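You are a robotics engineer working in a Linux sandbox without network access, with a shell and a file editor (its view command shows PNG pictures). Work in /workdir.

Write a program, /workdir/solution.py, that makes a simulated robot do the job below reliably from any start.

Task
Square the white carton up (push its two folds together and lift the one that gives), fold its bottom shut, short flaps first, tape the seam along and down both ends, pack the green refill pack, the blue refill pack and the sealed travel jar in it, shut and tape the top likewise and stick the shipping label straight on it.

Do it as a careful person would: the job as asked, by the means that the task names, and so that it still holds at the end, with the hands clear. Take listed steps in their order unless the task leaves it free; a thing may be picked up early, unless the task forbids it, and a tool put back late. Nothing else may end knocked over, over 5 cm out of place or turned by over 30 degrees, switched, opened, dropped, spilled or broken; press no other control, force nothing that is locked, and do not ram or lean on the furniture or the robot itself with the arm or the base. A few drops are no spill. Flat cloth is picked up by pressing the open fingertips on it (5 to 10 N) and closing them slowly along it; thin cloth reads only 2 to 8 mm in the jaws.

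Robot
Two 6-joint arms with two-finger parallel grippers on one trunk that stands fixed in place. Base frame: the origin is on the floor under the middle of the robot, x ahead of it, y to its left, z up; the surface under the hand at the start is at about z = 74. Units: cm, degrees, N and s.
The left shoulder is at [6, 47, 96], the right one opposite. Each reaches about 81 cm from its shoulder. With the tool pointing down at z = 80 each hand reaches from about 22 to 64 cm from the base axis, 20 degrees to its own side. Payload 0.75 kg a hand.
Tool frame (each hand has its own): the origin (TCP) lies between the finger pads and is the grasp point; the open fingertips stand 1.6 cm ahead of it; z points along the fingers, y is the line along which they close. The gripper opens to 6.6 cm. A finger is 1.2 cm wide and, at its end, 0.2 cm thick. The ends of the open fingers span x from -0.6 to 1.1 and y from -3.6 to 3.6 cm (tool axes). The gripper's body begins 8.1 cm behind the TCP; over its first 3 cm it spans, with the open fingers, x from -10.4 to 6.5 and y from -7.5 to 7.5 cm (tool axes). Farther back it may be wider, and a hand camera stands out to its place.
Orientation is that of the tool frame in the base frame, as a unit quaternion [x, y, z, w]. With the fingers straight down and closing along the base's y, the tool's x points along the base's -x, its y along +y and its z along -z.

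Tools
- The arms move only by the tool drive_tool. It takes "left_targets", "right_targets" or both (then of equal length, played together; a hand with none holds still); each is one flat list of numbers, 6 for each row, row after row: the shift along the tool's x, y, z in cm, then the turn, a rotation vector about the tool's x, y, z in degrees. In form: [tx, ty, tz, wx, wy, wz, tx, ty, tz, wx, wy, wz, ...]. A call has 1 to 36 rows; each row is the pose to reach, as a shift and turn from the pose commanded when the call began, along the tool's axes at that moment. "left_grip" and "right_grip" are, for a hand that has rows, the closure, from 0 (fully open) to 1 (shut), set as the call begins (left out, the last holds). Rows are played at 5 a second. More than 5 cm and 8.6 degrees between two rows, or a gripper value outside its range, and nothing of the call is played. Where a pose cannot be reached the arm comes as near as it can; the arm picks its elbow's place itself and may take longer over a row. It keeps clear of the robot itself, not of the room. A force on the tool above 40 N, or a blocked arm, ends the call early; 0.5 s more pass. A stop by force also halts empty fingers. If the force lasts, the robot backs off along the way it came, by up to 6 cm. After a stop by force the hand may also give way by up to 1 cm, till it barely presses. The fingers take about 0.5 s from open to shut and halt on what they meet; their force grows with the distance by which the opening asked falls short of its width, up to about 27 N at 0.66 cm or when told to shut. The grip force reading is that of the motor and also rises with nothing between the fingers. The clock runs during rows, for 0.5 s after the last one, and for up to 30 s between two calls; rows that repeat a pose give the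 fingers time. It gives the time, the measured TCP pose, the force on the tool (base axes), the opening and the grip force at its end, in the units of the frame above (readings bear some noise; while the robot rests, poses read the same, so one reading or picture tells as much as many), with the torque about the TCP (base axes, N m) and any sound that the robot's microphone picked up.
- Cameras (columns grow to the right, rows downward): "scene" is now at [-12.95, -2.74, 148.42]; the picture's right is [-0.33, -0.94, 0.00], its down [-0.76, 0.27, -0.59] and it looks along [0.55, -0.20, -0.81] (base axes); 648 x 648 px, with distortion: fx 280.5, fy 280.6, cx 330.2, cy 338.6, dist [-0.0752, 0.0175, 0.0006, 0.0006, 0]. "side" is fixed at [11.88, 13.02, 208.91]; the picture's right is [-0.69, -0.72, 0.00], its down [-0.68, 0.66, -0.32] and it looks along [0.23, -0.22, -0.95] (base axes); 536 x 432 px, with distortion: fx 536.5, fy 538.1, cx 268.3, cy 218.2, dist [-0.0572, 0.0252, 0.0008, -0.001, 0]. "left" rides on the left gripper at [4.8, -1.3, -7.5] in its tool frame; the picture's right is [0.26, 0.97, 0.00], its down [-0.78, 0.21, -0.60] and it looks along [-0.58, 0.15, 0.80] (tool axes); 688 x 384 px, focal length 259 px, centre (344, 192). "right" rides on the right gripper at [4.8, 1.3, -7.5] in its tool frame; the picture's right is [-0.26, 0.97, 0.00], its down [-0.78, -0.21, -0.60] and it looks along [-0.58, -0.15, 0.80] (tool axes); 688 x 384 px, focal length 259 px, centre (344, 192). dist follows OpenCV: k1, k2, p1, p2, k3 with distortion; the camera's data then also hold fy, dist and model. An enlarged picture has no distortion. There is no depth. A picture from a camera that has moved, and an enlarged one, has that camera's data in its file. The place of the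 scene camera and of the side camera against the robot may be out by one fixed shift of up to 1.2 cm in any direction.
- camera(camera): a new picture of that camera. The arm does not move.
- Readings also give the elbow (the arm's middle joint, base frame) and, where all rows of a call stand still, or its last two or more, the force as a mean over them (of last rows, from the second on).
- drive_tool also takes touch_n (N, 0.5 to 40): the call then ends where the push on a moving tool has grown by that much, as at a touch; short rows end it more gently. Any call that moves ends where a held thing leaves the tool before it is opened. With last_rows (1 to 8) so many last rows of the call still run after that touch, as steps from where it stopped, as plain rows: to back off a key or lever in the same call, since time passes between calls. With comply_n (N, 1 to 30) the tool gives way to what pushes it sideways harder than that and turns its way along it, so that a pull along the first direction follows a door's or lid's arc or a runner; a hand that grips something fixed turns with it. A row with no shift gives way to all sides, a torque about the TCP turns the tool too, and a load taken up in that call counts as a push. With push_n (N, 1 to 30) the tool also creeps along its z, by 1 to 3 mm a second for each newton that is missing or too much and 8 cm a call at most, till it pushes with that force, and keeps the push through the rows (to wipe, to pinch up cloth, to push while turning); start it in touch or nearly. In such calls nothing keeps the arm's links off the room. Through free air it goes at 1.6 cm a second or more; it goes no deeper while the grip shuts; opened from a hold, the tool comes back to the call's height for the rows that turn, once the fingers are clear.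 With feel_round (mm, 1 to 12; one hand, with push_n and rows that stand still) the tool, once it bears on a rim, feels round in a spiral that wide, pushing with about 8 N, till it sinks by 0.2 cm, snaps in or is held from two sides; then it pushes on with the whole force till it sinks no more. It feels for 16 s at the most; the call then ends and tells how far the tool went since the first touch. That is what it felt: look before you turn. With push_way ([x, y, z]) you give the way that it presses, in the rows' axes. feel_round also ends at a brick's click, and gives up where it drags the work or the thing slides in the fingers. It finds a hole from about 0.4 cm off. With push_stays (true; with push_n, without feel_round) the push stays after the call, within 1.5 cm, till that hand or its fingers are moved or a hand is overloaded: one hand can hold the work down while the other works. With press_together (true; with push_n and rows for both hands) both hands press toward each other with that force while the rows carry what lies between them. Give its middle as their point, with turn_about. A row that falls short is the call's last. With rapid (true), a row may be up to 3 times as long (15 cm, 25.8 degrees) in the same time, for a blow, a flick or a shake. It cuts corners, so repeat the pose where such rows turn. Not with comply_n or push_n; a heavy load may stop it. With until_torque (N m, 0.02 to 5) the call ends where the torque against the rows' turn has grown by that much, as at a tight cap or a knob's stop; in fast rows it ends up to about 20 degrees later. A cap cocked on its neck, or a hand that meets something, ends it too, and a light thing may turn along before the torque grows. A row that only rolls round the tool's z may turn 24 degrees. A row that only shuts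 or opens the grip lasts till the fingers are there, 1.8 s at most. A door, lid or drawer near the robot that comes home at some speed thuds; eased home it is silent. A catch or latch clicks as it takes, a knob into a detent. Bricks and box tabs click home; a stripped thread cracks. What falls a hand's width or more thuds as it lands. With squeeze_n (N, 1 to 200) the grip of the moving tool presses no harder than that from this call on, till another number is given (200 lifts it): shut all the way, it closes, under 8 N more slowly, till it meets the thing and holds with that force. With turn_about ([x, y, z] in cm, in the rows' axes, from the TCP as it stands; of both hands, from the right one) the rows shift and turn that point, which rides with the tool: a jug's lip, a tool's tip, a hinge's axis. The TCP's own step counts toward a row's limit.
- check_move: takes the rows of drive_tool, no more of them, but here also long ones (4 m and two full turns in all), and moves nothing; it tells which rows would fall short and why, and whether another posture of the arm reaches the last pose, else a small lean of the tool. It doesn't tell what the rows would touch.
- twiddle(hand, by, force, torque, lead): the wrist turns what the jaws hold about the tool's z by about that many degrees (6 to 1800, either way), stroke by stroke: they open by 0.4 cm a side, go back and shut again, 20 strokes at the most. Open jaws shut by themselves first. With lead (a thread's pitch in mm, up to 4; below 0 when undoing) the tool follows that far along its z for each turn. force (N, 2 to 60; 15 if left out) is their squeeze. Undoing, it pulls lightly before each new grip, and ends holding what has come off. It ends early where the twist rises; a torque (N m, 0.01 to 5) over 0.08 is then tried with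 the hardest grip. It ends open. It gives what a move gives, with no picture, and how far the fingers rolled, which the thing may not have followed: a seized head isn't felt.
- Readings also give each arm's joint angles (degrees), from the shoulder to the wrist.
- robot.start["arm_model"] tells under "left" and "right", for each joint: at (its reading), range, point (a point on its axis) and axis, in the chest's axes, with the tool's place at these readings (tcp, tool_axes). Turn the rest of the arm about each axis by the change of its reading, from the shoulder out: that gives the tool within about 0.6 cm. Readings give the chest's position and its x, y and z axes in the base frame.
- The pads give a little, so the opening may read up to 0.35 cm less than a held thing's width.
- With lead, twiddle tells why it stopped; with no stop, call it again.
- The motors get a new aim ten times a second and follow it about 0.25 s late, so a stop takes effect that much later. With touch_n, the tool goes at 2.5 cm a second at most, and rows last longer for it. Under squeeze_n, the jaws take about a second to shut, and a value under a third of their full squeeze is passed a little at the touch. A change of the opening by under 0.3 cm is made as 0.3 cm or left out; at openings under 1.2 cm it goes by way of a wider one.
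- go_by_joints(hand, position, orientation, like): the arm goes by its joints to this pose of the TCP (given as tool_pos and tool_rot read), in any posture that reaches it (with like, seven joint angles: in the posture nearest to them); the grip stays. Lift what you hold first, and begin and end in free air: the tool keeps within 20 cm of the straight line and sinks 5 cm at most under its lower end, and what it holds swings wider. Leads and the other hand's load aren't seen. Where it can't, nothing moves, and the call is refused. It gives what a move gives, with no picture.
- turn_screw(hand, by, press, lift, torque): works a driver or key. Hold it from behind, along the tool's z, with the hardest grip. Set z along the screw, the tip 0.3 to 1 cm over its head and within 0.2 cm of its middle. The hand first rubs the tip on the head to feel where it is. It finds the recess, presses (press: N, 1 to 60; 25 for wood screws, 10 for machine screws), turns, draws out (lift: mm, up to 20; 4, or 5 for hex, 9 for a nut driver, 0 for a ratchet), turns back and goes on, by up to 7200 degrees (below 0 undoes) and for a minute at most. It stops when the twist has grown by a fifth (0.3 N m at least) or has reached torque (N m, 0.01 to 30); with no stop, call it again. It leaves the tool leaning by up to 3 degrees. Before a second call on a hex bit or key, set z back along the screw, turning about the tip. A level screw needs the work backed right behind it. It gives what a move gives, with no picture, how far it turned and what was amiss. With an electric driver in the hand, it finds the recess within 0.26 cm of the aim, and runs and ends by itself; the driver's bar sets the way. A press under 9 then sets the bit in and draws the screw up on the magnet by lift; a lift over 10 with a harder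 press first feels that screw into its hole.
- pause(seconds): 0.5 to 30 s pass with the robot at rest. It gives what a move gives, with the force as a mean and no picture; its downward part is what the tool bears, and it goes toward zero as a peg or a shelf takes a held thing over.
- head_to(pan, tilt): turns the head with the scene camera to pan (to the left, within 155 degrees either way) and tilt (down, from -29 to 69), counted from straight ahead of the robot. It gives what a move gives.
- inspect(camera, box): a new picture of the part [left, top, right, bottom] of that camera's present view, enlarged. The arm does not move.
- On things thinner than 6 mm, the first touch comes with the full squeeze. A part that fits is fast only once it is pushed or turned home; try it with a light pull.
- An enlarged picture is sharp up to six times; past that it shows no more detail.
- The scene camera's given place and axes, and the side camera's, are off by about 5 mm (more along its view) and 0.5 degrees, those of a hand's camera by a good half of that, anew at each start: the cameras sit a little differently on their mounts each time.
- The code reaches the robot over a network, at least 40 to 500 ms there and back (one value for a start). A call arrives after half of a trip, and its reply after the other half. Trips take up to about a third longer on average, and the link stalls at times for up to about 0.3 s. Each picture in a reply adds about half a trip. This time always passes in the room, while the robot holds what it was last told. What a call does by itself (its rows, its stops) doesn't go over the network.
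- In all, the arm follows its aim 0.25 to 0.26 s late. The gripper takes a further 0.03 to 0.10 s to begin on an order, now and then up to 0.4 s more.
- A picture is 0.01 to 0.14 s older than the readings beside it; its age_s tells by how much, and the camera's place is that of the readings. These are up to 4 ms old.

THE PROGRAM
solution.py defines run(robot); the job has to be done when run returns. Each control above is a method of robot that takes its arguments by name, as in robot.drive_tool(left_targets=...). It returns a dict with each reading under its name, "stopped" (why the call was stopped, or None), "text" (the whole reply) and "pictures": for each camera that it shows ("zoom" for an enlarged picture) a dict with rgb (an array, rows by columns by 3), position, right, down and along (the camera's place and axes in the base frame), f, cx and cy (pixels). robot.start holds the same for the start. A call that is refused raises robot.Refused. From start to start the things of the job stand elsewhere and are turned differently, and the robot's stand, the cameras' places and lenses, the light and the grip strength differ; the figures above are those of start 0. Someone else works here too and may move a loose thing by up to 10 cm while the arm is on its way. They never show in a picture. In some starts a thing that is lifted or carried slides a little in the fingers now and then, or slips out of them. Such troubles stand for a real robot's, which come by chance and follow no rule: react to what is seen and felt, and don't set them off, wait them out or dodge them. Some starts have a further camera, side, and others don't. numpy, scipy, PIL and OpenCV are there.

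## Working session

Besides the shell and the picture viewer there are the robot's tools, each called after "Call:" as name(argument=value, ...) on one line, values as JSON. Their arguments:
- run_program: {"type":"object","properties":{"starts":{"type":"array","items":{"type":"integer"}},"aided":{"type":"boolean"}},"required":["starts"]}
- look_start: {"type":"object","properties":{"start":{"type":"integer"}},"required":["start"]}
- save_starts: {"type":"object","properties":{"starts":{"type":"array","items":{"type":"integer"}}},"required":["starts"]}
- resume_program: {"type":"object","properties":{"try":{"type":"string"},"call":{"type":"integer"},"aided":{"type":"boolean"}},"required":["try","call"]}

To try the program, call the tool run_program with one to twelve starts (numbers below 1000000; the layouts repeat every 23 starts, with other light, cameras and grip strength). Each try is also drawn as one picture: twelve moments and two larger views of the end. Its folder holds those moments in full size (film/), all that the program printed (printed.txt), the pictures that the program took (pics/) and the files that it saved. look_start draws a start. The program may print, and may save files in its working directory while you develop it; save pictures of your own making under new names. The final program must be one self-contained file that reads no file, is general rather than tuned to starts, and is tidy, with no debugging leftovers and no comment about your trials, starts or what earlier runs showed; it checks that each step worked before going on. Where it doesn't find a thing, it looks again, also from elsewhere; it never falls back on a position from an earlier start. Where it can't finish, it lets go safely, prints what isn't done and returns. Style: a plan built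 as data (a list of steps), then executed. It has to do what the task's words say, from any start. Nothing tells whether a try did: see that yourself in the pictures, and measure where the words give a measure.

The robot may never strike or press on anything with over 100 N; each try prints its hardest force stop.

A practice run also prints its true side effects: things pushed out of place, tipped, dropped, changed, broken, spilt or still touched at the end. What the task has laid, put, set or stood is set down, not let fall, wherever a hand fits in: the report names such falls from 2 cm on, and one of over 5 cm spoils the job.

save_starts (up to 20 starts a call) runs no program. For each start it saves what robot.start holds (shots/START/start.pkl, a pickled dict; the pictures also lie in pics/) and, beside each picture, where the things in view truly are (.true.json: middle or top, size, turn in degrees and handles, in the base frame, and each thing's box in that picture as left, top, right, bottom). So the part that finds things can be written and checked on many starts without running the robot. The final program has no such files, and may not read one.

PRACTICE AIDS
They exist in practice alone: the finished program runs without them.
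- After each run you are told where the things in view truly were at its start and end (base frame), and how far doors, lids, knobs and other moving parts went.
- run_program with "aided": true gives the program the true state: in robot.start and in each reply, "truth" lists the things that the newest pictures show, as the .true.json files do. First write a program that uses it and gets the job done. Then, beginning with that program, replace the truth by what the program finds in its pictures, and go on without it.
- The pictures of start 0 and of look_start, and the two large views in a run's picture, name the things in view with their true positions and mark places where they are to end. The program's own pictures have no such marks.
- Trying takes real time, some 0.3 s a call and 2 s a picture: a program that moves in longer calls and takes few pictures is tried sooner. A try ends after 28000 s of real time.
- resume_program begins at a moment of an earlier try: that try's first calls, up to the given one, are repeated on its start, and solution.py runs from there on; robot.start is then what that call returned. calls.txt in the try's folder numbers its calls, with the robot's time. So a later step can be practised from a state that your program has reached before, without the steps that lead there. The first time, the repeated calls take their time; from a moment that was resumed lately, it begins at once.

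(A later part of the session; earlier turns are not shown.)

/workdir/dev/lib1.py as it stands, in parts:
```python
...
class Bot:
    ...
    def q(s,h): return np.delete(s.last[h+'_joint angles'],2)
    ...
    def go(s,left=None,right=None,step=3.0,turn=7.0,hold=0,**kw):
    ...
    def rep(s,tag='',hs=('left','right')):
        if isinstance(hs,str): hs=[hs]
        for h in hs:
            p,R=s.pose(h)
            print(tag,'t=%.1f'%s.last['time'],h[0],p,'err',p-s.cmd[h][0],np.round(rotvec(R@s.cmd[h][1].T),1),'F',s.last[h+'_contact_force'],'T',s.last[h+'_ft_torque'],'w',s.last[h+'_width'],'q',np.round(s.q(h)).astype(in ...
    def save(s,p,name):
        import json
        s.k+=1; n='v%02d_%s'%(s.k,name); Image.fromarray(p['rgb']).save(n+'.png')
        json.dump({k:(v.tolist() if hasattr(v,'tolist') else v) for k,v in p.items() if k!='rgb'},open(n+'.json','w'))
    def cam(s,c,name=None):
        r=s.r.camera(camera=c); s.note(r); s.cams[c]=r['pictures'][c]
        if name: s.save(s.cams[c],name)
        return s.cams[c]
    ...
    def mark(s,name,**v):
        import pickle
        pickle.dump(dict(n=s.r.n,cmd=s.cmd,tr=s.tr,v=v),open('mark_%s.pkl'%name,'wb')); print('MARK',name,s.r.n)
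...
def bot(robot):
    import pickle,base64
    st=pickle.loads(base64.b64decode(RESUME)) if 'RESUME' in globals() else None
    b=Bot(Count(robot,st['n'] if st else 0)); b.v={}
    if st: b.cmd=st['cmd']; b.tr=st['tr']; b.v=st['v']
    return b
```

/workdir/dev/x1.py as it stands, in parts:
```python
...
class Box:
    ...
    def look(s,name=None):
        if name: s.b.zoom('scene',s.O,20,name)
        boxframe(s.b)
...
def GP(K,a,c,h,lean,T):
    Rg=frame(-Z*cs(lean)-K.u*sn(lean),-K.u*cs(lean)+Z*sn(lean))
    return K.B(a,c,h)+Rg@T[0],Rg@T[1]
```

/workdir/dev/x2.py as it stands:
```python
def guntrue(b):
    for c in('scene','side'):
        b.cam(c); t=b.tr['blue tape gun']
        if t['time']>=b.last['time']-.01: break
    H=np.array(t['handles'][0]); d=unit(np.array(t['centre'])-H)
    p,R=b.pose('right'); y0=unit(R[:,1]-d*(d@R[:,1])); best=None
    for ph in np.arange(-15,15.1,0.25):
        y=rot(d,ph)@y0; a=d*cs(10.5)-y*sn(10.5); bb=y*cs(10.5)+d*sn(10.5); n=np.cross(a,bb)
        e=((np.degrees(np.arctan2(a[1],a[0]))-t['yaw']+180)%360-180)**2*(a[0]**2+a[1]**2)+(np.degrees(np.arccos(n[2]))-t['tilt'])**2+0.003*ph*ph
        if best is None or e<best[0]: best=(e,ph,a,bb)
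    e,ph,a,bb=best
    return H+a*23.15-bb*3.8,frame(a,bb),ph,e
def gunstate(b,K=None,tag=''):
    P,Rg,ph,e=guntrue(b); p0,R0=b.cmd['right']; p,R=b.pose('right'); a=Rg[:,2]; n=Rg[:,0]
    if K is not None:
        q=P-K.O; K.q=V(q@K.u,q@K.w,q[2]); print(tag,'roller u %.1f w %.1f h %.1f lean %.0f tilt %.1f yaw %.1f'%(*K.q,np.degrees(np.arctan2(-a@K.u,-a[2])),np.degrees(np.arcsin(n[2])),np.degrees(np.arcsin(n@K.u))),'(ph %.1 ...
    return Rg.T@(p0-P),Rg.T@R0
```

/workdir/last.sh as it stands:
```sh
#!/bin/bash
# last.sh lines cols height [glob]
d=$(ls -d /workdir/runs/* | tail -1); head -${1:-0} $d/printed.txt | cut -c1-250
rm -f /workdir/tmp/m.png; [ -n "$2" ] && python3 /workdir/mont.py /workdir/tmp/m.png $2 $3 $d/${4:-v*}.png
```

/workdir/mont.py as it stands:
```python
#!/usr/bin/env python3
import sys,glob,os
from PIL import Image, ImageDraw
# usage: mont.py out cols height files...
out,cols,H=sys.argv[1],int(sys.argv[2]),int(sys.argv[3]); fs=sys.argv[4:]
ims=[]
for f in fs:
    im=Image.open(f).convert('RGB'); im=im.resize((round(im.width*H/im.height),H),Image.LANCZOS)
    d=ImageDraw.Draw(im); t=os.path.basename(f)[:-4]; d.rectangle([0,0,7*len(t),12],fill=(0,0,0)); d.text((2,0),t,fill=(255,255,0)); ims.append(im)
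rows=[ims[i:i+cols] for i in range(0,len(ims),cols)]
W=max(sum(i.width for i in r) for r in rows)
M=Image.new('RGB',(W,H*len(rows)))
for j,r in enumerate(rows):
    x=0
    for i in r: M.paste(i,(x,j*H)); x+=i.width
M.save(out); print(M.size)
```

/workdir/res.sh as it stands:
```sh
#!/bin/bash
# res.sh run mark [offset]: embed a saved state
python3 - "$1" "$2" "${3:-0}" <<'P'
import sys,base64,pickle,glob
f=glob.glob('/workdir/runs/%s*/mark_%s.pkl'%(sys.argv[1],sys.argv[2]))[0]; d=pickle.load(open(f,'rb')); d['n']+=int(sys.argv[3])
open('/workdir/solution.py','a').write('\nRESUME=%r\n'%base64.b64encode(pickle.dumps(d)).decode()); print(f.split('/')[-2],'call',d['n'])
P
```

Call:
resume_program(try="069_start16", call=353, aided=true)

```text
start 16: the program ran to its end; ended at 385 s after 41 calls; force stops 0; side effects: order box back bottom is still touched; order gun is still touched; picture: runs/070_start16/film.png
truly, at the start (base frame, cm): white carton middle [40.5, -11.3, 74.2], turned -81.0 degrees; refill pack middle [32.1, 13.5, 76.0], turned -77.0 degrees; white carton inside top [35.1, -12.2, 81.8], turned -81.0 degrees; refill pack middle [44.0, 13.0, 76.0], turned -51.0 degrees; sealed travel jar middle [36.9, 30.3, 79.1], turned 163.0 degrees; shipping label middle [58.4, 15.1, 81.5], turned -108.0 degrees; white carton left bottom flap middle [30.6, -9.3, 74.8], turned to 0.0 degrees (shut 90.0, open 0.0); white carton front bottom flap middle [30.7, -12.8, 74.2], turned to 0.0 degrees (shut 90.0, open 0.0); white carton left wall middle [40.0, -7.8, 74.8], turned to 2.0 degrees (shut 90.0, open 0.0); white carton back bottom flap middle [33.0, -27.6, 75.1], turned to 0.0 degrees (shut 90.0, open 0.0); white carton back wall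 middle [42.8, -26.1, 75.1], turned to 178.0 degrees (shut 90.0, open 0.0); white carton left top flap middle [49.3, -6.4, 74.8], turned to 0.0 degrees (shut 90.0, open 0.0); white carton front top flap middle [50.3, -9.8, 74.2], turned to 0.0 degrees (shut 90.0, open 0.0); white carton back top flap middle [52.6, -24.6, 75.1], turned to 0.0 degrees (shut 90.0, open 0.0)
truly, at the end (base frame, cm): white carton middle [24.6, -11.9, 87.6], turned -115.0 degrees; refill pack middle [46.2, 30.3, 76.0], turned -90.0 degrees; white carton inside top [31.5, -15.2, 93.1], turned -115.0 degrees; refill pack middle [54.0, 30.2, 76.0], turned -90.0 degrees; sealed travel jar middle [38.9, 35.2, 79.1], turned 164.0 degrees; shipping label middle [58.4, 15.1, 81.5], turned -108.0 degrees; white carton back bottom flap middle [35.2, -16.4, 93.7], turned to 90.3 degrees (shut 90.0, open 0.0); white carton front bottom flap middle [28.0, -13.5, 93.7], turned to 89.9 degrees (shut 90.0, open 0.0); white carton left bottom flap middle [34.9, -8.4, 93.3], turned to 90.0 degrees (shut 90.0, open 0.0); white carton right bottom flap middle [28.3, -21.6, 93.3], turned to 90.0 degrees (shut 90.0, open 0.0); white carton back wall middle [38.7, -18.0, 87.6], turned to 88.2 degrees (shut 90.0, open 0.0); white carton left wall middle [36.4, -4.8, 87.6], turned to 91.8 degrees (shut 90.0, open 0.0); blue tape gun middle [25.6, -27.9, 109.3], turned 64.0 degrees; white carton right wall middle [26.8, -25.1, 87.6], turned to 91.8 degrees (shut 90.0, open 0.0); white carton front top flap middle [24.6, -11.9, 77.8], turned to -0.4 degrees (shut 90.0, open 0.0); white carton left top flap middle [36.4, -4.8, 78.2], turned to 0.0 degrees (shut 90.0, open 0.0)
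truly, parts that move: white carton left bottom flap turns from 90 (shut) to 0 (open) degrees: 0 at the start, 0 to 90 on the way, 90 at the end; white carton front bottom flap turns from 90 (shut) to 0 (open) degrees: 0 at the start, 0 to 90.1 on the way, 89.9 at the end; white carton left wall turns from 90 (shut) to 0 (open) degrees: 2 at the start, 2 to 91.8 on the way, 91.8 at the end; white carton back bottom flap turns from 90 (shut) to 0 (open) degrees: 0 at the start, 0 to 90.3 on the way, 90.3 at the end; white carton back wall turns from 90 (shut) to 0 (open) degrees: 178 at the start, 88.2 to 178 on the way, 88.2 at the end; white carton left top flap turns from 90 (shut) to 0 (open) degrees: 0 at the start, 0 to 0 on the way, 0 at the end; white carton front top flap turns from 90 (shut) to 0 (open) degrees: 0 at the start, -0.4 to 0 on the way, -0.4 at the end; white carton back top flap turns from 90 (shut) to 0 (open) degrees: 0 at the start, -2.5 to 0 on the way, -2.4 at the end
    box [ 31.65 -14.95  87.6 ] u [-0.43 -0.9   0.  ] yaw -116 v [-0. -0. -1.] {'bbf': 90, 'btf': -2, 'bw': 88, 'fbf': 87, 'ftf': 0, 'lbf': 90, 'lw': 92, 'rbf': 90, 'rw': 92}
 roller u 3.3 w 2.6 h 6.0 lean 39 tilt -5.8 yaw 0.4 (ph -3.2 e 0.1) F [1.3, -4.8, -11.7] err [-0.33 -0.01 -0.79]
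 roller u 3.8 w 0.4 h 2.8 lean 35 tilt -0.1 yaw -0.9 (ph -3.0 e 0.1) F [-1.7, -4.9, -12.0] err [-0.23 -0.16 -0.77]
 roller u 3.2 w 0.5 h 2.7 lean 35 tilt -1.1 yaw 0.4 (ph -4.2 e 0.1) F [0.9, 5.2, 3.1] err [-0.   -0.   -0.43]
down roller u 3.6 w 0.1 h 1.9 lean 35 tilt 0.1 yaw -0.7 (ph -3.2 e 0.0) F [2.4, 5.4, 3.5] err [-0.03  0.01 -0.37]
down roller u 3.5 w 0.1 h 1.8 lean 36 tilt 0.0 yaw -0.3 (ph -4.0 e 0.1) F [1.6, 5.0, 5.4] err [ 0.01 -0.03 -0.18]
down roller u 3.7 w 0.2 h 1.6 lean 36 tilt -0.1 yaw -0.9 (ph -4.0 e 0.1) F [1.9, 4.2, 6.1] err [-0.04 -0.01 -0.09]
TEXT ['heard: rip']
down roller u 3.6 w 0.1 h 1.4 lean 37 tilt -0.2 yaw -0.5 (ph -4.5 e 0.3) F [2.3, 4.0, 6.1] err [-0.03 -0.01 -0.  ]
down roller u 3.7 w 0.0 h 1.3 lean 37 tilt 0.1 yaw -0.7 (ph -4.2 e 0.1) F [1.5, 3.1, 7.1] err [-0.08 -0.04  0.21]
    box [ 31.65 -14.95  87.6 ] u [-0.43 -0.9   0.  ] yaw -116 v [-0. -0. -1.] {'bbf': 90, 'btf': -2, 'bw': 88, 'fbf': 90, 'ftf': 0, 'lbf': 90, 'lw': 92, 'rbf': 90, 'rw': 92}
pull roller u 4.3 w -0.0 h 1.4 lean 38 tilt -0.1 yaw -0.3 (ph -4.8 e 0.1) F [3.2, 5.1, 3.9] err [0.02 0.18 0.13]
pull roller u 5.2 w 0.0 h 1.4 lean 38 tilt -0.1 yaw -0.2 (ph -4.8 e 0.1) F [1.8, 4.4, 3.9] err [-0.07  0.15  0.09]
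pull roller u 6.2 w -0.1 h 1.4 lean 38 tilt 1.1 yaw -2.0 (ph -2.5 e 0.0) F [2.9, 3.3, 4.6] err [-0.09  0.14  0.1 ]
pull roller u 7.1 w 0.0 h 1.4 lean 38 tilt 1.1 yaw -2.0 (ph -2.8 e 0.0) F [2.6, 4.7, 4.9] err [-0.09  0.15  0.04]
pull roller u 8.2 w 0.1 h 1.4 lean 38 tilt 1.0 yaw -1.9 (ph -2.8 e 0.0) F [3.0, 4.1, 3.4] err [-0.1   0.12  0.02]
pull roller u 9.2 w -0.0 h 1.4 lean 38 tilt 1.0 yaw -1.9 (ph -2.5 e 0.0) F [3.0, 3.5, 4.6] err [-0.11  0.17  0.02]
pull roller u 10.0 w 0.0 h 1.4 lean 39 tilt 1.1 yaw -2.0 (ph -2.5 e 0.0) F [2.2, 1.7, 4.2] err [-0.12  0.12 -0.04]
    box [ 31.65 -14.95  87.6 ] u [-0.43 -0.9   0.  ] yaw -116 v [-0. -0. -1.] {'bbf': 90, 'btf': -2, 'bw': 88, 'fbf': 90, 'ftf': 0, 'lbf': 90, 'lw': 92, 'rbf': 90, 'rw': 92}
MARK pulled 394
(13, np.float64(-0.01573746931282423), -1, 40) 28 (12, np.float64(-0.01573746931282423), -3, 45) -3 (12, np.float64(-0.01573746931282423), -5, 50) -31 (12, np.float64(-0.01573746931282423), -5, 40) 38
```

```bash
cd /workdir; ./last.sh 0 4 450
```

```text
(900, 450)
```

View /workdir/tmp/m.png

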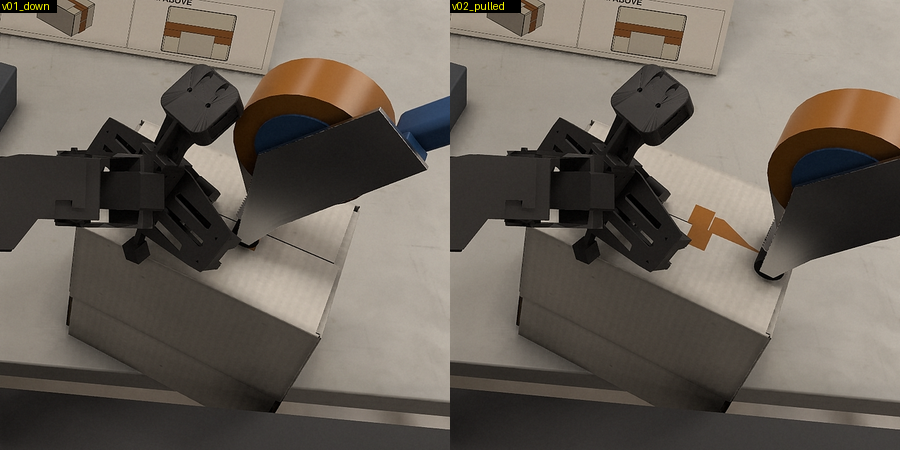

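```bash
cd /workdir; cat > dev/e47.py <<'E'
def run(robot):
    b=bot(robot); b.cam('scene')
    K=Box(b); T=b.v['T']; c=b.v['c']
    g=lambda a,c,h,l:GP(K,a,c,h,l,T)
    b.go(right=g(12.5,c,-1.2,35),step=0.5); gunstate(b,K,'harder'); K.look('a')
    for a in(10.5,8.5,7): b.go(right=g(a,c,-1.2,35),step=0.5); gunstate(b,K,'back')
    K.look('b')
    b.go(right=g(8,c,-2.4,35),step=0.5); gunstate(b,K,'harder')
    for a in(10,12,14): b.go(right=g(a,c,-2.4,35),step=0.5); gunstate(b,K,'fwd')
    K.look('c')
    b.go(right=g(13,c,5,30),step=0.5); gunstate(b,K,'up'); K.look('d')
E
./mk.sh dev/lib1.py dev/gun0.py dev/x0.py dev/x1.py dev/x2.py dev/e47.py; ./res.sh 070 pulled
```

```text
070_start16 call 394
```

Call:
resume_program(try="070_start16", call=394, aided=true)

```text
start 16: the program ran to its end; ended at 408 s after 38 calls; force stops 0; side effects: order box back bottom is still touched; order gun is still touched; picture: runs/071_start16/film.png
truly, at the start (base frame, cm): white carton middle [40.5, -11.3, 74.2], turned -81.0 degrees; refill pack middle [32.1, 13.5, 76.0], turned -77.0 degrees; white carton inside top [35.1, -12.2, 81.8], turned -81.0 degrees; refill pack middle [44.0, 13.0, 76.0], turned -51.0 degrees; sealed travel jar middle [36.9, 30.3, 79.1], turned 163.0 degrees; shipping label middle [58.4, 15.1, 81.5], turned -108.0 degrees; white carton left bottom flap middle [30.6, -9.3, 74.8], turned to 0.0 degrees (shut 90.0, open 0.0); white carton front bottom flap middle [30.7, -12.8, 74.2], turned to 0.0 degrees (shut 90.0, open 0.0); white carton left wall middle [40.0, -7.8, 74.8], turned to 2.0 degrees (shut 90.0, open 0.0); white carton back bottom flap middle [33.0, -27.6, 75.1], turned to 0.0 degrees (shut 90.0,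 open 0.0); white carton back wall middle [42.8, -26.1, 75.1], turned to 178.0 degrees (shut 90.0, open 0.0); white carton left top flap middle [49.3, -6.4, 74.8], turned to 0.0 degrees (shut 90.0, open 0.0); white carton front top flap middle [50.3, -9.8, 74.2], turned to 0.0 degrees (shut 90.0, open 0.0); white carton back top flap middle [52.6, -24.6, 75.1], turned to 0.0 degrees (shut 90.0, open 0.0)
truly, at the end (base frame, cm): white carton middle [24.6, -11.9, 87.6], turned -115.0 degrees; refill pack middle [46.2, 30.3, 76.0], turned -90.0 degrees; white carton inside top [31.6, -15.2, 93.1], turned -115.0 degrees; refill pack middle [54.0, 30.2, 76.0], turned -90.0 degrees; sealed travel jar middle [38.9, 35.2, 79.1], turned 164.0 degrees; shipping label middle [58.4, 15.1, 81.5], turned -108.0 degrees; white carton back bottom flap middle [35.3, -16.4, 93.7], turned to 90.3 degrees (shut 90.0, open 0.0); white carton front bottom flap middle [28.1, -13.5, 93.7], turned to 90.3 degrees (shut 90.0, open 0.0); white carton left bottom flap middle [34.9, -8.4, 93.3], turned to 90.0 degrees (shut 90.0, open 0.0); white carton right bottom flap middle [28.4, -21.6, 93.3], turned to 90.0 degrees (shut 90.0, open 0.0); white carton back wall middle [38.7, -18.0, 87.6], turned to 88.2 degrees (shut 90.0, open 0.0); white carton left wall middle [36.5, -4.9, 87.6], turned to 91.8 degrees (shut 90.0, open 0.0); blue tape gun middle [25.3, -28.7, 113.4], turned 64.0 degrees; white carton right wall middle [26.9, -25.1, 87.6], turned to 91.8 degrees (shut 90.0, open 0.0); white carton front top flap middle [24.6, -11.9, 77.8], turned to -0.7 degrees (shut 90.0, open 0.0); white carton left top flap middle [36.5, -4.9, 78.2], turned to 0.0 degrees (shut 90.0, open 0.0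)
truly, parts that move: white carton left bottom flap turns from 90 (shut) to 0 (open) degrees: 0 at the start, 0 to 90 on the way, 90 at the end; white carton front bottom flap turns from 90 (shut) to 0 (open) degrees: 0 at the start, 0 to 90.3 on the way, 90.3 at the end; white carton left wall turns from 90 (shut) to 0 (open) degrees: 2 at the start, 2 to 91.8 on the way, 91.8 at the end; white carton back bottom flap turns from 90 (shut) to 0 (open) degrees: 0 at the start, 0 to 90.3 on the way, 90.3 at the end; white carton back wall turns from 90 (shut) to 0 (open) degrees: 178 at the start, 88.2 to 178 on the way, 88.2 at the end; white carton left top flap turns from 90 (shut) to 0 (open) degrees: 0 at the start, 0 to 0 on the way, 0 at the end; white carton front top flap turns from 90 (shut) to 0 (open) degrees: 0 at the start, -0.7 to 0 on the way, -0.7 at the end; white carton back top flap turns from 90 (shut) to 0 (open) degrees: 0 at the start, 0 to 0 on the way, 0 at the end
    box [ 31.65 -14.95  87.6 ] u [-0.43 -0.9   0.  ] yaw -116 v [-0. -0. -1.] {'bbf': 90, 'bw': 88, 'fbf': 90, 'ftf': 0, 'lbf': 90, 'ltf': 0, 'lw': 92, 'rbf': 90}
TEXT ['heard: snap, rip']
harder roller u 9.9 w 0.2 h 1.3 lean 42 tilt 0.9 yaw -1.4 (ph -3.8 e 0.1) F [2.8, 1.3, 7.5] err [-0.01 -0.03  0.54]
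    box [ 31.65 -14.95  87.6 ] u [-0.43 -0.9   0.  ] yaw -116 v [-0. -0. -1.] {'bbf': 90, 'bw': 88, 'fbf': 90, 'ftf': 0, 'lbf': 90, 'ltf': 0, 'lw': 92, 'rbf': 90, 'rw': 92}
TEXT ['heard: rip']
back roller u 7.9 w 0.6 h 1.3 lean 43 tilt 1.1 yaw -3.2 (ph -3.0 e 0.2) F [-4.7, -5.5, -2.2] err [-0.04 -0.43  0.17]
TEXT ['heard: rip']
back roller u 6.0 w 0.6 h 1.3 lean 43 tilt 0.0 yaw -1.7 (ph -5.0 e 0.1) F [-4.3, -4.0, -1.0] err [-0.05 -0.38  0.22]
TEXT ['heard: rip']
back roller u 4.3 w 0.6 h 1.3 lean 43 tilt 0.0 yaw -1.7 (ph -5.0 e 0.1) F [-3.4, -4.7, -0.3] err [ 0.03 -0.3   0.24]
    box [ 31.65 -14.95  87.6 ] u [-0.43 -0.9   0.  ] yaw -116 v [-0. -0. -1.] {'bbf': 90, 'bw': 88, 'fbf': 90, 'ftf': 0, 'lbf': 90, 'ltf': 0, 'lw': 92, 'rbf': 90, 'rw': 92}
harder roller u 3.9 w 0.7 h 1.4 lean 46 tilt -0.9 yaw -1.4 (ph -6.0 e 0.5) F [0.3, 2.1, 9.5] err [ 0.03 -0.04  0.59]
TEXT ['heard: rip']
fwd roller u 5.8 w 0.5 h 1.2 lean 46 tilt -0.0 yaw -1.7 (ph -5.0 e 0.1) F [2.9, 3.0, 6.6] err [0.04 0.08 0.51]
TEXT ['heard: rip']
fwd roller u 7.7 w 0.5 h 1.2 lean 46 tilt -0.0 yaw -1.3 (ph -5.0 e 0.1) F [2.0, 4.1, 6.4] err [0.03 0.14 0.44]
TEXT ['heard: rip']
fwd roller u 9.7 w 0.6 h 1.3 lean 46 tilt 0.1 yaw -2.1 (ph -4.0 e 0.2) F [1.3, 3.5, 6.2] err [-0.06  0.06  0.36]
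    box [ 31.65 -14.95  87.6 ] u [-0.43 -0.9   0.  ] yaw -116 v [-0. -0. -1.] {'bbf': 90, 'bw': 88, 'fbf': 90, 'ftf': 0, 'lbf': 90, 'ltf': 0, 'lw': 92, 'rbf': 90, 'rw': 92}
up roller u 12.7 w 0.0 h 5.1 lean 31 tilt 1.1 yaw -3.1 (ph -0.8 e 0.2) F [-0.6, -2.0, -12.5] err [-0.24  0.01 -0.6 ]
    box [ 31.65 -14.95  87.6 ] u [-0.43 -0.9   0.  ] yaw -116 v [-0. -0. -1.] {'bbf': 90, 'bw': 88, 'fbf': 90, 'ftf': -1, 'lbf': 90, 'ltf': 0, 'lw': 92, 'rbf': 90, 'rw': 92}
```

```bash
cd /workdir; ./last.sh 0 4 400
```

```text
(1600, 400)
```

View /workdir/tmp/m.png

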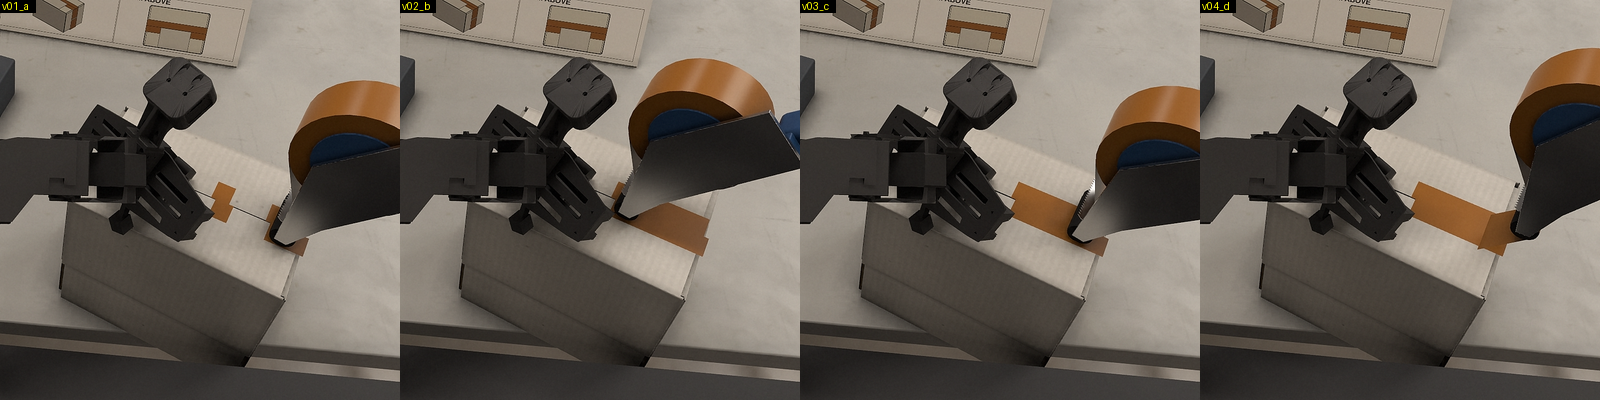

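```bash
cd /workdir; cat > dev/e48.py <<'E'
def run(robot):
    b=bot(robot); b.cam('scene')
    K=Box(b); T=gunstate(b,K); b.rep('','left')
    g=lambda a,c,h,l:GP(K,a,c,h,l,T)
    b.go(right=g(-14,0,-7.5,5),step=0.5); T=gunstate(b,K,'out'); c=0
    for a in(-12.5,-11.5,-10.5,-9.5,-8.5): c-=K.q[1]*0.5; b.go(right=g(a,c,-7.5,3),step=0.5); gunstate(b,K,'in')
    K.look()
    for h in(-6,-5,-4,-3,-2,-1,0): c-=K.q[1]*0.5; b.go(right=g(-8.5,c,h,5),step=0.5); gunstate(b,K,'up')
    K.look('edge'); b.mark('edge',T=T,c=c)
E
./mk.sh dev/lib1.py dev/gun0.py dev/x0.py dev/x1.py dev/x2.py dev/e48.py; ./res.sh 062 out
```

```text
062_start16 call 360
```

Call:
resume_program(try="062_start16", call=360, aided=true)

```text
start 16: the program crashed; ended at 371 s after 5 calls; force stops 0; side effects: order box back bottom is still touched; order gun is still touched; order box front bottom is still touched; picture: runs/072_start16/film.png
truly, at the start (base frame, cm): white carton middle [40.5, -11.3, 74.2], turned -81.0 degrees; refill pack middle [32.1, 13.5, 76.0], turned -77.0 degrees; white carton inside top [35.1, -12.2, 81.8], turned -81.0 degrees; refill pack middle [44.0, 13.0, 76.0], turned -51.0 degrees; sealed travel jar middle [36.9, 30.3, 79.1], turned 163.0 degrees; shipping label middle [58.4, 15.1, 81.5], turned -108.0 degrees; white carton left bottom flap middle [30.6, -9.3, 74.8], turned to 0.0 degrees (shut 90.0, open 0.0); white carton front bottom flap middle [30.7, -12.8, 74.2], turned to 0.0 degrees (shut 90.0, open 0.0); white carton left wall middle [40.0, -7.8, 74.8], turned to 2.0 degrees (shut 90.0, open 0.0); white carton back bottom flap middle [33.0, -27.6, 75.1], turned to 0.0 degrees (shut 90.0, open 0.0); white carton back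 wall middle [42.8, -26.1, 75.1], turned to 178.0 degrees (shut 90.0, open 0.0); white carton left top flap middle [49.3, -6.4, 74.8], turned to 0.0 degrees (shut 90.0, open 0.0); white carton front top flap middle [50.3, -9.8, 74.2], turned to 0.0 degrees (shut 90.0, open 0.0); white carton back top flap middle [52.6, -24.6, 75.1], turned to 0.0 degrees (shut 90.0, open 0.0)
truly, at the end (base frame, cm): white carton middle [24.6, -11.9, 87.6], turned -115.0 degrees; refill pack middle [46.2, 30.3, 76.0], turned -90.0 degrees; white carton inside top [31.5, -15.2, 93.1], turned -115.0 degrees; refill pack middle [54.0, 30.2, 76.0], turned -90.0 degrees; sealed travel jar middle [38.9, 35.2, 79.1], turned 164.0 degrees; shipping label middle [58.4, 15.1, 81.5], turned -108.0 degrees; white carton back bottom flap middle [35.2, -16.4, 93.7], turned to 90.0 degrees (shut 90.0, open 0.0); white carton front bottom flap middle [28.0, -13.5, 93.9], turned to 86.8 degrees (shut 90.0, open 0.0); white carton left bottom flap middle [34.9, -8.3, 93.3], turned to 89.7 degrees (shut 90.0, open 0.0); white carton right bottom flap middle [28.3, -21.5, 93.3], turned to 89.7 degrees (shut 90.0, open 0.0); white carton back wall middle [38.7, -18.0, 87.6], turned to 88.2 degrees (shut 90.0, open 0.0); white carton left wall middle [36.4, -4.8, 87.6], turned to 91.8 degrees (shut 90.0, open 0.0); blue tape gun middle [39.9, 0.9, 102.3], turned 49.0 degrees; white carton right wall middle [26.8, -25.1, 87.6], turned to 91.8 degrees (shut 90.0, open 0.0); white carton front top flap middle [24.6, -11.9, 77.8], turned to -0.4 degrees (shut 90.0, open 0.0); white carton left top flap middle [36.4, -4.8, 78.2], turned to 0.0 degrees (shut 90.0, open 0.0)
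truly, parts that move: white carton left bottom flap turns from 90 (shut) to 0 (open) degrees: 0 at the start, 0 to 89.7 on the way, 89.7 at the end; white carton front bottom flap turns from 90 (shut) to 0 (open) degrees: 0 at the start, 0 to 86.8 on the way, 86.8 at the end; white carton left wall turns from 90 (shut) to 0 (open) degrees: 2 at the start, 2 to 91.8 on the way, 91.8 at the end; white carton back bottom flap turns from 90 (shut) to 0 (open) degrees: 0 at the start, 0 to 90 on the way, 90 at the end; white carton back wall turns from 90 (shut) to 0 (open) degrees: 178 at the start, 88.2 to 178 on the way, 88.2 at the end; white carton left top flap turns from 90 (shut) to 0 (open) degrees: 0 at the start, 0 to 0 on the way, 0 at the end; white carton front top flap turns from 90 (shut) to 0 (open) degrees: 0 at the start, -0.4 to 0 on the way, -0.4 at the end; white carton back top flap turns from 90 (shut) to 0 (open) degrees: 0 at the start, -2.5 to 0 on the way, -2.4 at the end
    box [ 31.65 -14.95  87.6 ] u [-0.43 -0.9   0.  ] yaw -116 v [-0. -0. -1.] {'bbf': 90, 'btf': -2, 'bw': 88, 'fbf': 87, 'ftf': 0, 'lbf': 90, 'lw': 92, 'rbf': 90, 'rw': 92}
 roller u -15.1 w 1.4 h -6.0 lean 11 tilt -3.1 yaw 0.8 (ph -1.8 e 0.1) F [7.0, 17.3, 1.9] err [ 0.07  0.69 -2.22]
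 t=369.9 l [ 33.07 -13.05  95.19] err [ 0.03 -0.23  1.56] [-1.3  0.   0.2] F [0.7, 0.1, 7.4] T [-0.06, 0.0, -0.01] w 0.0 q [ 71  36  73 -40  26  51]
Traceback (most recent call last):
  File "solution.py", line 379, in run
    b.go(right=g(-14,0,-7.5,5),step=0.5); T=gunstate(b,K,'out'); c=0
    ~~~~^^^^^^^^^^^^^^^^^^^^^^^^^^^^^^^^
  File "solution.py", line 99, in go
    return s.play(paths,**kw)
           ~~~~~~^^^^^^^^^^^^
  File "solution.py", line 68, in play
    if not c: raise RuntimeError(('unreachable',h,i,p))
              ^^^^^^^^^^^^^^^^^^^^^^^^^^^^^^^^^^^^^^^^^
RuntimeError: ('unreachable', 'right', 1, array([ 37.21,  -2.43, 113.77]))
```

```bash
cd /workdir; grep -l "p3" runs/*/printed.txt; for f in $(grep -l "p3" runs/*/printed.txt); do echo == $f; grep -B1 -A1 "p3" $f | sed -e 's/v \[.*\] {/{/' | cut -c1-200; done | head -60; echo; cat dev/e33.py dev/e34.py dev/e36.py dev/e37.py
```

```text
runs/039_start16/printed.txt
runs/040_start16/printed.txt
runs/041_start16/printed.txt
== runs/039_start16/printed.txt
    box [ 35.   -11.85  87.6 ] u [ 0.11 -0.99  0.  ] yaw -84 {'bbf': -2, 'btf': 2, 'bw': 93, 'fbf': 0, 'ftf': -1, 'lbf': 0, 'lw': 87, 'rbf': 114, 'rtf': 0, 'rw': 87}
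p3 t=229.5 r [ 35.55 -16.53  92.39] err [ 0.03 -0.13 -0.76] [-1.3  0.8 -0. ] F [7.4, 9.8, 3.9] T [-0.37, 0.09, -0.04] w 3.28 q [ 52  19  92 -15  73  56]
    box [ 34.85 -12.35  87.6 ] u [ 0.1  -0.99  0.  ] yaw -84 {'bbf': -2, 'btf': 1, 'bw': 93, 'fbf': 0, 'ftf': 0, 'lbf': 0, 'lw': 87, 'rbf': 61, 'rtf': 0, 'rw': 87}
--
    box [ 36.1  -17.15  87.7 ] u [ 0.21 -0.98  0.01] yaw -78 {'bbf': -1, 'btf': 1, 'bw': 94, 'fbf': 0, 'ftf': 0, 'lbf': 8, 'ltf': 0, 'lw': 86, 'rbf': 60, 'rw': 86}
p3 t=254.0 r [33.6  -6.86 94.26] err [-0.17  0.16  1.22] [ 1.2 -0.7  0.4] F [-6.0, -7.4, 17.7] T [-0.62, 1.12, 0.3] w 0.39 q [  56   18   90   -2   57 -126]
    box [ 35.75 -16.6   94.45] u [ 0.16 -0.97 -0.16] yaw -81 {'bbf': -1, 'btf': 1, 'bw': 94, 'fbf': 0, 'ftf': 0, 'lbf': 1, 'ltf': 0, 'lw': 86, 'rbf': 60, 'rw': 86}
== runs/040_start16/printed.txt
    box [ 34.9 -14.6  87.6] u [ 0.1  -0.99  0.  ] yaw -84 {'bbf': -1, 'btf': 1, 'bw': 93, 'fbf': -1, 'ftf': 0, 'lbf': 0, 'lw': 87, 'rbf': 137, 'rtf': 0, 'rw': 87}
p3 t=242.8 r [ 35.66 -20.15  90.2 ] err [-0.15  0.24 -0.13] [-0.1  0.4  0.1] F [2.3, 3.8, 5.3] T [-0.25, 0.1, 0.02] w 0.0 q [ 42  14 102   0  64 -52]
    box [ 34.9 -15.1  87.6] u [ 0.12 -0.99  0.  ] yaw -83 {'bbf': -2, 'btf': 0, 'bw': 93, 'fbf': -1, 'ftf': 0, 'lbf': 0, 'lw': 87, 'rbf': 75, 'rtf': 0, 'rw': 87}
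--
    box [ 46.9  -11.15  88.5 ] u [0.99 0.17 0.  ] yaw 10 {'bbf': -1, 'btf': 12, 'bw': 91, 'fbf': 1, 'ftf': -1, 'lbf': -7, 'ltf': -1, 'lw': 89, 'rbf': 74, 'rw': 89}
p3 t=272.0 r [ 35.02 -10.84  95.19] err [0. 0. 0.] [0. 0. 0.] F [4.9, 6.5, 3.0] T [0.01, -0.04, -0.02] w 0.31 q [ 52  20  84  -1  71 -44]
    box [ 44.75 -11.8   97.2 ] u [ 0.98  0.15 -0.14] yaw 9 {'bbf': -1, 'btf': 1, 'bw': 93, 'fbf': 1, 'ftf': -1, 'lbf': -11, 'ltf': -1, 'lw': 87, 'rbf': 74, 'rw': 87}
== runs/041_start16/printed.txt
    box [ 35.35 -19.55  87.6 ] u [ 0.14 -0.99  0.  ] yaw -82 {'bbf': -1, 'btf': 1, 'bw': 93, 'fbf': -1, 'ftf': 0, 'lbf': 0, 'ltf': 0, 'lw': 87, 'rbf': 95, 'rw': 87}
p3 t=243.2 r [ 35.64 -21.39  89.12] err [-0.24  0.11 -0.62] [-0.8  0.6 -0.1] F [5.7, 5.8, 0.4] T [-0.23, 0.18, 0.01] w 0.0 q [ 41  14 104   0  62 -52]
    box [ 35.45 -19.2   87.6 ] u [ 0.14 -0.99  0.  ] yaw -82 {'bbf': -2, 'btf': 1, 'bw': 93, 'fbf': -1, 'ftf': 0, 'lbf': -2, 'lw': 87, 'rbf': 72, 'rtf': 0, 'rw': 87}
--
    box [ 35.2  -19.85  87.6 ] u [ 0.07 -1.    0.  ] yaw -86 {'bbf': -1, 'btf': 0, 'bw': 92, 'fbf': -1, 'ftf': -2, 'lbf': 94, 'ltf': 0, 'lw': 88, 'rbf': 72, 'rw': 88}
p3 t=272.1 r [ 34.77 -14.27  94.86] err [0. 0. 0.] [0. 0. 0.] F [-0.7, -0.2, 1.2] T [0.19, -0.21, 0.02] w 0.0 q [ 48  16  91   1  71 -48]
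    box [ 34.8 -21.   87.6] u [ 0.07 -1.   -0.  ] yaw -86 {'bbf': -1, 'btf': 0, 'bw': 93, 'fbf': -1, 'ftf': 0, 'lbf': 51, 'ltf': 0, 'lw': 87, 'rbf': 72, 'rw': 87}

def run(robot):
    b=bot(robot); b.cam('scene')
    K=Box(b); H,n=hinge(b,'right bottom flap'); H=H-n*0.17
    def clampR(d,m):
        R=frame(-Z,n*m); return H-R[:,0]*2.5+Z*(d+1.6),R
    m=max((1,-1),key=lambda m:feasible(b,'right',[clampR(0,m)])); print('clampR',[(m,feasible(b,'right',[clampR(0,m)]),-clampR(0,m)[1][:,0]) for m in(1,-1)])
    b.jgo(left=K.E(-1,18,5,8,4.6),right=clampR(10,m),lg=G(4.6),rg=G(5)); b.go(right=clampR(-1.0,m),step=1.5,hold=1); b.grip('right',1,squeeze_n=200); b.rep('clampR','right'); K.look()
    # square frame hung on the held wall
    p,R=b.cmd['right']; Q=rot(Z,-102-np.degrees(np.arctan2(-n[1],-n[0]))); u=Q@-n; O=V(34,-16,K.O[2]); p1=O+u*11+Q@(p-H); p1[2]=p[2]
    b.go(right=[(p+Z*1.5,R),(p1+Z*1.5,Q@R),(p1,Q@R)],step=1,turn=3,hold=1); K.see(); b.mark('held')
    arc=lambda al,r=4.5:(10.83-r*sn(al),-0.45+r*cs(al))
    b.go(left=K.E(-1,14,5,5,4.6)); b.go(left=[K.E(-1,arc(al)[0],5,arc(al)[1],4.6) for al in(0,25,50,70,90)]+[K.E(-1,6.5,5,-1.7,4.6)],step=1,hold=1); K.look('lsweep'); b.rep('lsweep')
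    b.grip('left',1,squeeze_n=200); K.look(); b.grip('right',G(4)); b.by(right=Z*10); b.rep('clamp','left'); K.see('clamp'); b.mark('clamp')
    g=3.0
    def path(m):
        F=lambda *a,**k:K.fork(*a,m=m,**k)
        A=[F(16,2,10,g,0),F(14,2,4.5,g,0)]+[F(arc(al)[0]+0.5,2,arc(al)[1],g,0) for al in(0,25,50,70,90)]+[F(6.8,2,-1,g,0)]
        Bq=[F(6.8,2.2,-1.1,g,10),F(6.8,2.5,-1.1,g,22),F(6.8,3.0,-1.1,g,36)]
        C=[F(6.8,r*sn(t),r*cs(t),g,l,outer=True) for r,t,l in((2.5,38,30),(4.5,42,25),(5,60,22))]
        D=[F(6.8,r*sn(t),r*cs(t),g,l,outer=True) for r,t,l in((5,75,12),(5,90,3))]+[F(6.8,5,-1.2,g,0,outer=True)]
        return A,Bq,C,D
    m=max((1,-1),key=lambda m:feasible(b,'right',sum(path(m),[]))); print('fork',[(m,feasible(b,'right',sum(path(m),[]))) for m in(1,-1)])
    A,Bq,C,D=path(m)
    b.jgo(right=A[0],rg=G(g)); b.go(right=A[1:],step=1,hold=1); K.look('sweep'); b.rep('sweep'); b.mark('sweep')
    b.go(right=Bq,step=1,turn=4,hold=1); K.look('roll'); b.rep('roll')
    b.go(right=C,step=0.7,turn=4,hold=1); K.look('c'); b.rep('c','right')
    b.go(right=D,step=0.7,turn=4,hold=1); K.look('d'); b.rep('d','right'); b.mark('far')
def run(robot):
    b=bot(robot); b.cam('scene')
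    K=Box(b)
    arc=lambda al,r=4.5:(10.83-r*sn(al),-0.45+r*cs(al))
    g=3.0
    def path(m):
        F=lambda *a,**k:K.fork(*a,m=m,**k)
        S=[F(16,11.5,10,0,0),F(14,11.5,4.5,0,0)]+[F(arc(al)[0]+0.5,11.5,arc(al)[1],0,0) for al in(0,25,50,70,90)]+[F(7.3,11,-1.1,0,0)]
        A=[F(7.5,9,9,0,0),F(7.5,2,9,g,0),F(7.5,2,3,g,0),F(6.8,2,-1,g,0)]
        Bq=[F(6.8,2.2,-1.1,g,10),F(6.8,2.5,-1.1,g,22),F(6.8,3.0,-1.1,g,36)]
        C=[F(6.8,r*sn(t),r*cs(t),g,l,outer=True) for r,t,l in((2.5,38,30),(4.5,42,25),(5,60,22))]
        D=[F(6.8,r*sn(t),r*cs(t),g,l,outer=True) for r,t,l in((5,75,12),(5,90,3))]+[F(6.8,5,-1.2,g,0,outer=True)]
        return S,A,Bq,C,D
    m=max((1,-1),key=lambda m:feasible(b,'right',sum(path(m),[]))); print('fork',[(m,feasible(b,'right',sum(path(m),[]))) for m in(1,-1)])
    S,A,Bq,C,D=path(m)
    b.jgo(right=S[0],rg=1); b.go(right=S[1:],step=1,hold=1); K.look('sweep'); b.rep('sweep','right')
    b.go(right=A[0]); K.see(); S,A,Bq,C,D=path(m); b.mark('creased')
    b.go(right=A[1],rg=G(g)); b.go(right=A[2:],step=1,hold=1); K.look('fork'); b.rep('fork','right')
    b.go(right=Bq,step=1,turn=4,hold=1); K.look('roll'); b.rep('roll','right')
    b.go(right=C,step=0.7,turn=4,hold=1); K.look('c'); b.rep('c','right')
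    b.go(right=D,step=0.7,turn=4,hold=1); K.look('d'); b.rep('d','right'); b.mark('far')
def run(robot):
    b=bot(robot); b.cam('scene')
    K=Box(b)
    print(EP(K,1,6.5,0,0,40)[1][:,2],EP(K,-1,6.5,0,0,40)[1][:,2])
    b.jgo(right=EP(K,1,14,0,11,0),rg=G(4.6)); b.go(right=[EP(K,1,12,0,7,0),EP(K,1,7.5,0,4.5,0)]); b.go(right=EP(K,1,7,0,-1.1,0),step=1,hold=1)
    b.go(left=EP(K,-1,7,0,-1.0,0),right=(None,None),lg=G(1.3),rg=G(1.3),hold=4); K.see(); b.rep('fork'); b.mark('forks')
    def both(L,**kw): b.go(left=[EP(K,-1,a,r*sn(l),r*cs(l),l) for a,r,l in L],right=[EP(K,1,a,r*sn(l),r*cs(l),l) for a,r,l in L],hold=1,**kw)
    both([(7,-1,12),(7,-.8,25)],step=1,turn=4); K.look('r25'); b.rep('25')
    both([(7,-.3,36),(7,.8,45)],step=1,turn=4); K.look('r45'); b.rep('45')
    both([(7.3,2.2,52),(7.6,3.5,60)],step=0.7,turn=4); K.look(); b.go(left=(None,None),right=(None,None),lg=1,rg=1,hold=3); K.look('r60'); b.rep('60'); b.mark('r60')
def run(robot):
    b=bot(robot); b.cam('scene')
    K=Box(b); K.O=V(33.1,-15.25,93.65); K.u=rot(Z,-93)@X; K.w=np.cross(Z,K.u)
    def both(L,**kw): b.go(left=[EP(K,-1,a,r*sn(l),r*cs(l),l) for a,r,l in L],right=[EP(K,1,a,r*sn(l),r*cs(l),l) for a,r,l in L],hold=1,**kw)
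    both([(7.6,3.5,72)],step=0.7,turn=4); K.look(); b.rep('72')
    b.grip('right',G(2)); b.go(right=EP(K,1,14,5,5,65),step=1.5); K.see('rel')
    T=lambda a,s,h:EP(K,1,a,s,h,0,el=45)
    b.go(right=T(13,0,8),rg=1); b.go(right=T(5,-1,6))
    b.go(right=[T(5,5*sn(t),5*cs(t)+.5) for t in(15,40,60,80)]+[T(5,5,-1.2)],step=1,hold=1); K.look('far'); b.rep('far')
    b.grip('left',G(2)); p,R=b.cmd['left']; b.go(left=(p-R[:,2]*8,R),step=1.5); K.see('rel2'); b.mark('far')
    u,w=K.u,K.w
    zz=rot(Z,-25)@w*cs(38)-Z*sn(38)
    N=lambda c,d,a=-2:tipat(K.B(a,c,d),zz,rot(Z,-25)@-u)
    b.go(left=(K.B(-14,-8,9),b.cmd['left'][1]),lg=1); b.jgo(left=N(-8,7))
    b.go(left=[N(-7.33+5.8*sn(t),5.8*cs(t)+.5) for t in(15,40,60,75)]+[N(0,1),N(1.5,0.5),N(1.5,-1.2)],step=1,hold=1); b.rep('across','left')
    K.look('both'); b.by(right=Z*10); K.look('held'); b.mark('held')
```

```bash
cd /workdir; cat dev/lay.py; ls tmp
```

```text
import json,glob,pickle,numpy as np,cv2
def truth(s):
    T={}
    for f in sorted(glob.glob(f'/workdir/shots/{s}/pics/*true.json')):
        d=json.load(open(f)); L=[v for v in d.values() if isinstance(v,list)][0]
        for t in L:
            n=t['name']
            if n=='refill pack': n+=str(t['centre'][:2])
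            T[n]=t
    return T
def rect(c,sz,yaw):
    a=np.radians(yaw); u=np.array([np.cos(a),np.sin(a)]); v=np.array([-u[1],u[0]])
    return np.array([np.array(c[:2])+u*i*sz[0]/2+v*j*sz[1]/2 for i,j in((1,1),(1,-1),(-1,-1),(-1,1))])
if __name__=='__main__':
    S=3.0; ims=[]
    for s in range(23):
        T=truth(s); im=np.full((int(65*S),int(125*S),3),255,np.uint8)
        px=lambda P:np.round(np.stack([(50-np.array(P)[...,1])*S,(80-np.array(P)[...,0])*S],-1)).astype(np.int32)
        for x in range(20,80,10): cv2.line(im,tuple(px([x,50])),tuple(px([x,-75])),(230,230,230))
        for y in range(-70,50,10): cv2.line(im,tuple(px([15,y])),tuple(px([80,y])),(230,230,230) if y else (160,160,160))
        cv2.circle(im,tuple(px([6,47])),int(60*S),(255,180,180)); cv2.circle(im,tuple(px([6,47])),int(76*S),(255,180,180)); cv2.circle(im,tuple(px([6,-47])),int(60*S),(180,255,180))
        for n,t in T.items():
            if n=='white carton':
                a=np.radians(t['yaw']); u=np.array([np.cos(a),np.sin(a)])
                cv2.polylines(im,[px(rect(np.array(t['centre'][:2])+7.5*u,(37,27.5),t['yaw']))],True,(0,0,0))
            elif n.startswith('refill'): cv2.fillPoly(im,[px(rect(t['centre'],t['size'],t['yaw']))],(0,160,0))
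            elif 'jar' in n: cv2.circle(im,tuple(px(t['centre'][:2])),int(2.8*S),(0,120,220),-1)
            elif 'feeder' in n: cv2.polylines(im,[px(rect(t['centre'],t['size'],t['yaw']))],True,(60,60,60),2)
            elif 'label' in n: cv2.polylines(im,[px(rect(t['centre'],t['size'],t['yaw']))],True,(200,0,200))
            elif 'gun' in n:
                a=np.radians(t['yaw']); u=np.array([np.cos(a),np.sin(a)]); v=np.array([-u[1],u[0]]); H=np.array(t['handles'][0][:2])
                cv2.fillPoly(im,[px(rect(H,(12.8,2.3),t['yaw']))],(255,0,0)); cv2.circle(im,tuple(px(H+12.6*u+2.4*v)),int(5.4*S),(0,140,255),2); cv2.circle(im,tuple(px(H+23.15*u-3.8*v)),int(1.2*S),(0,0,0),-1)
            elif 'white' not in n: print(s,n,t.get('centre'),t.get('size'))
        cv2.putText(im,str(s),(3,14),0,0.5,(0,0,255),1); cv2.rectangle(im,(0,0),(im.shape[1]-1,im.shape[0]-1),(0,0,0)); ims.append(im)
    ims.append(ims[0]*0)
    cv2.imwrite('/workdir/tmp/m.png',np.vstack([np.hstack(ims[i:i+4]) for i in range(0,24,4)]))
a.py
g.py
lay0.png
lay1.png
m.png
m2.png
o.py
s1.py
s2.py
sheet.py
sheet2.py
```

```bash
cd /workdir; python3 dev/lay.py | head -5; python3 - <<'E'
import glob,os
from PIL import Image
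W=Image.new('RGB',(6*300,4*260))
for s in range(23):
    im=Image.open(f'/workdir/shots/{s}/pics/000_scene.png').crop((140,150,560,514)).resize((300,260),Image.LANCZOS); W.paste(im,(s%6*300,s//6*260))
W.save('/workdir/tmp/m2.png')
E
```

```text
4 leaflet [69.8, -19.6, 87.3] [42.0, 19.3, 26.5]
10 leaflet [72.7, -18.5, 87.3] [42.0, 19.3, 26.5]
15 leaflet [77.8, -29.5, 87.3] [42.0, 19.3, 26.5]
```

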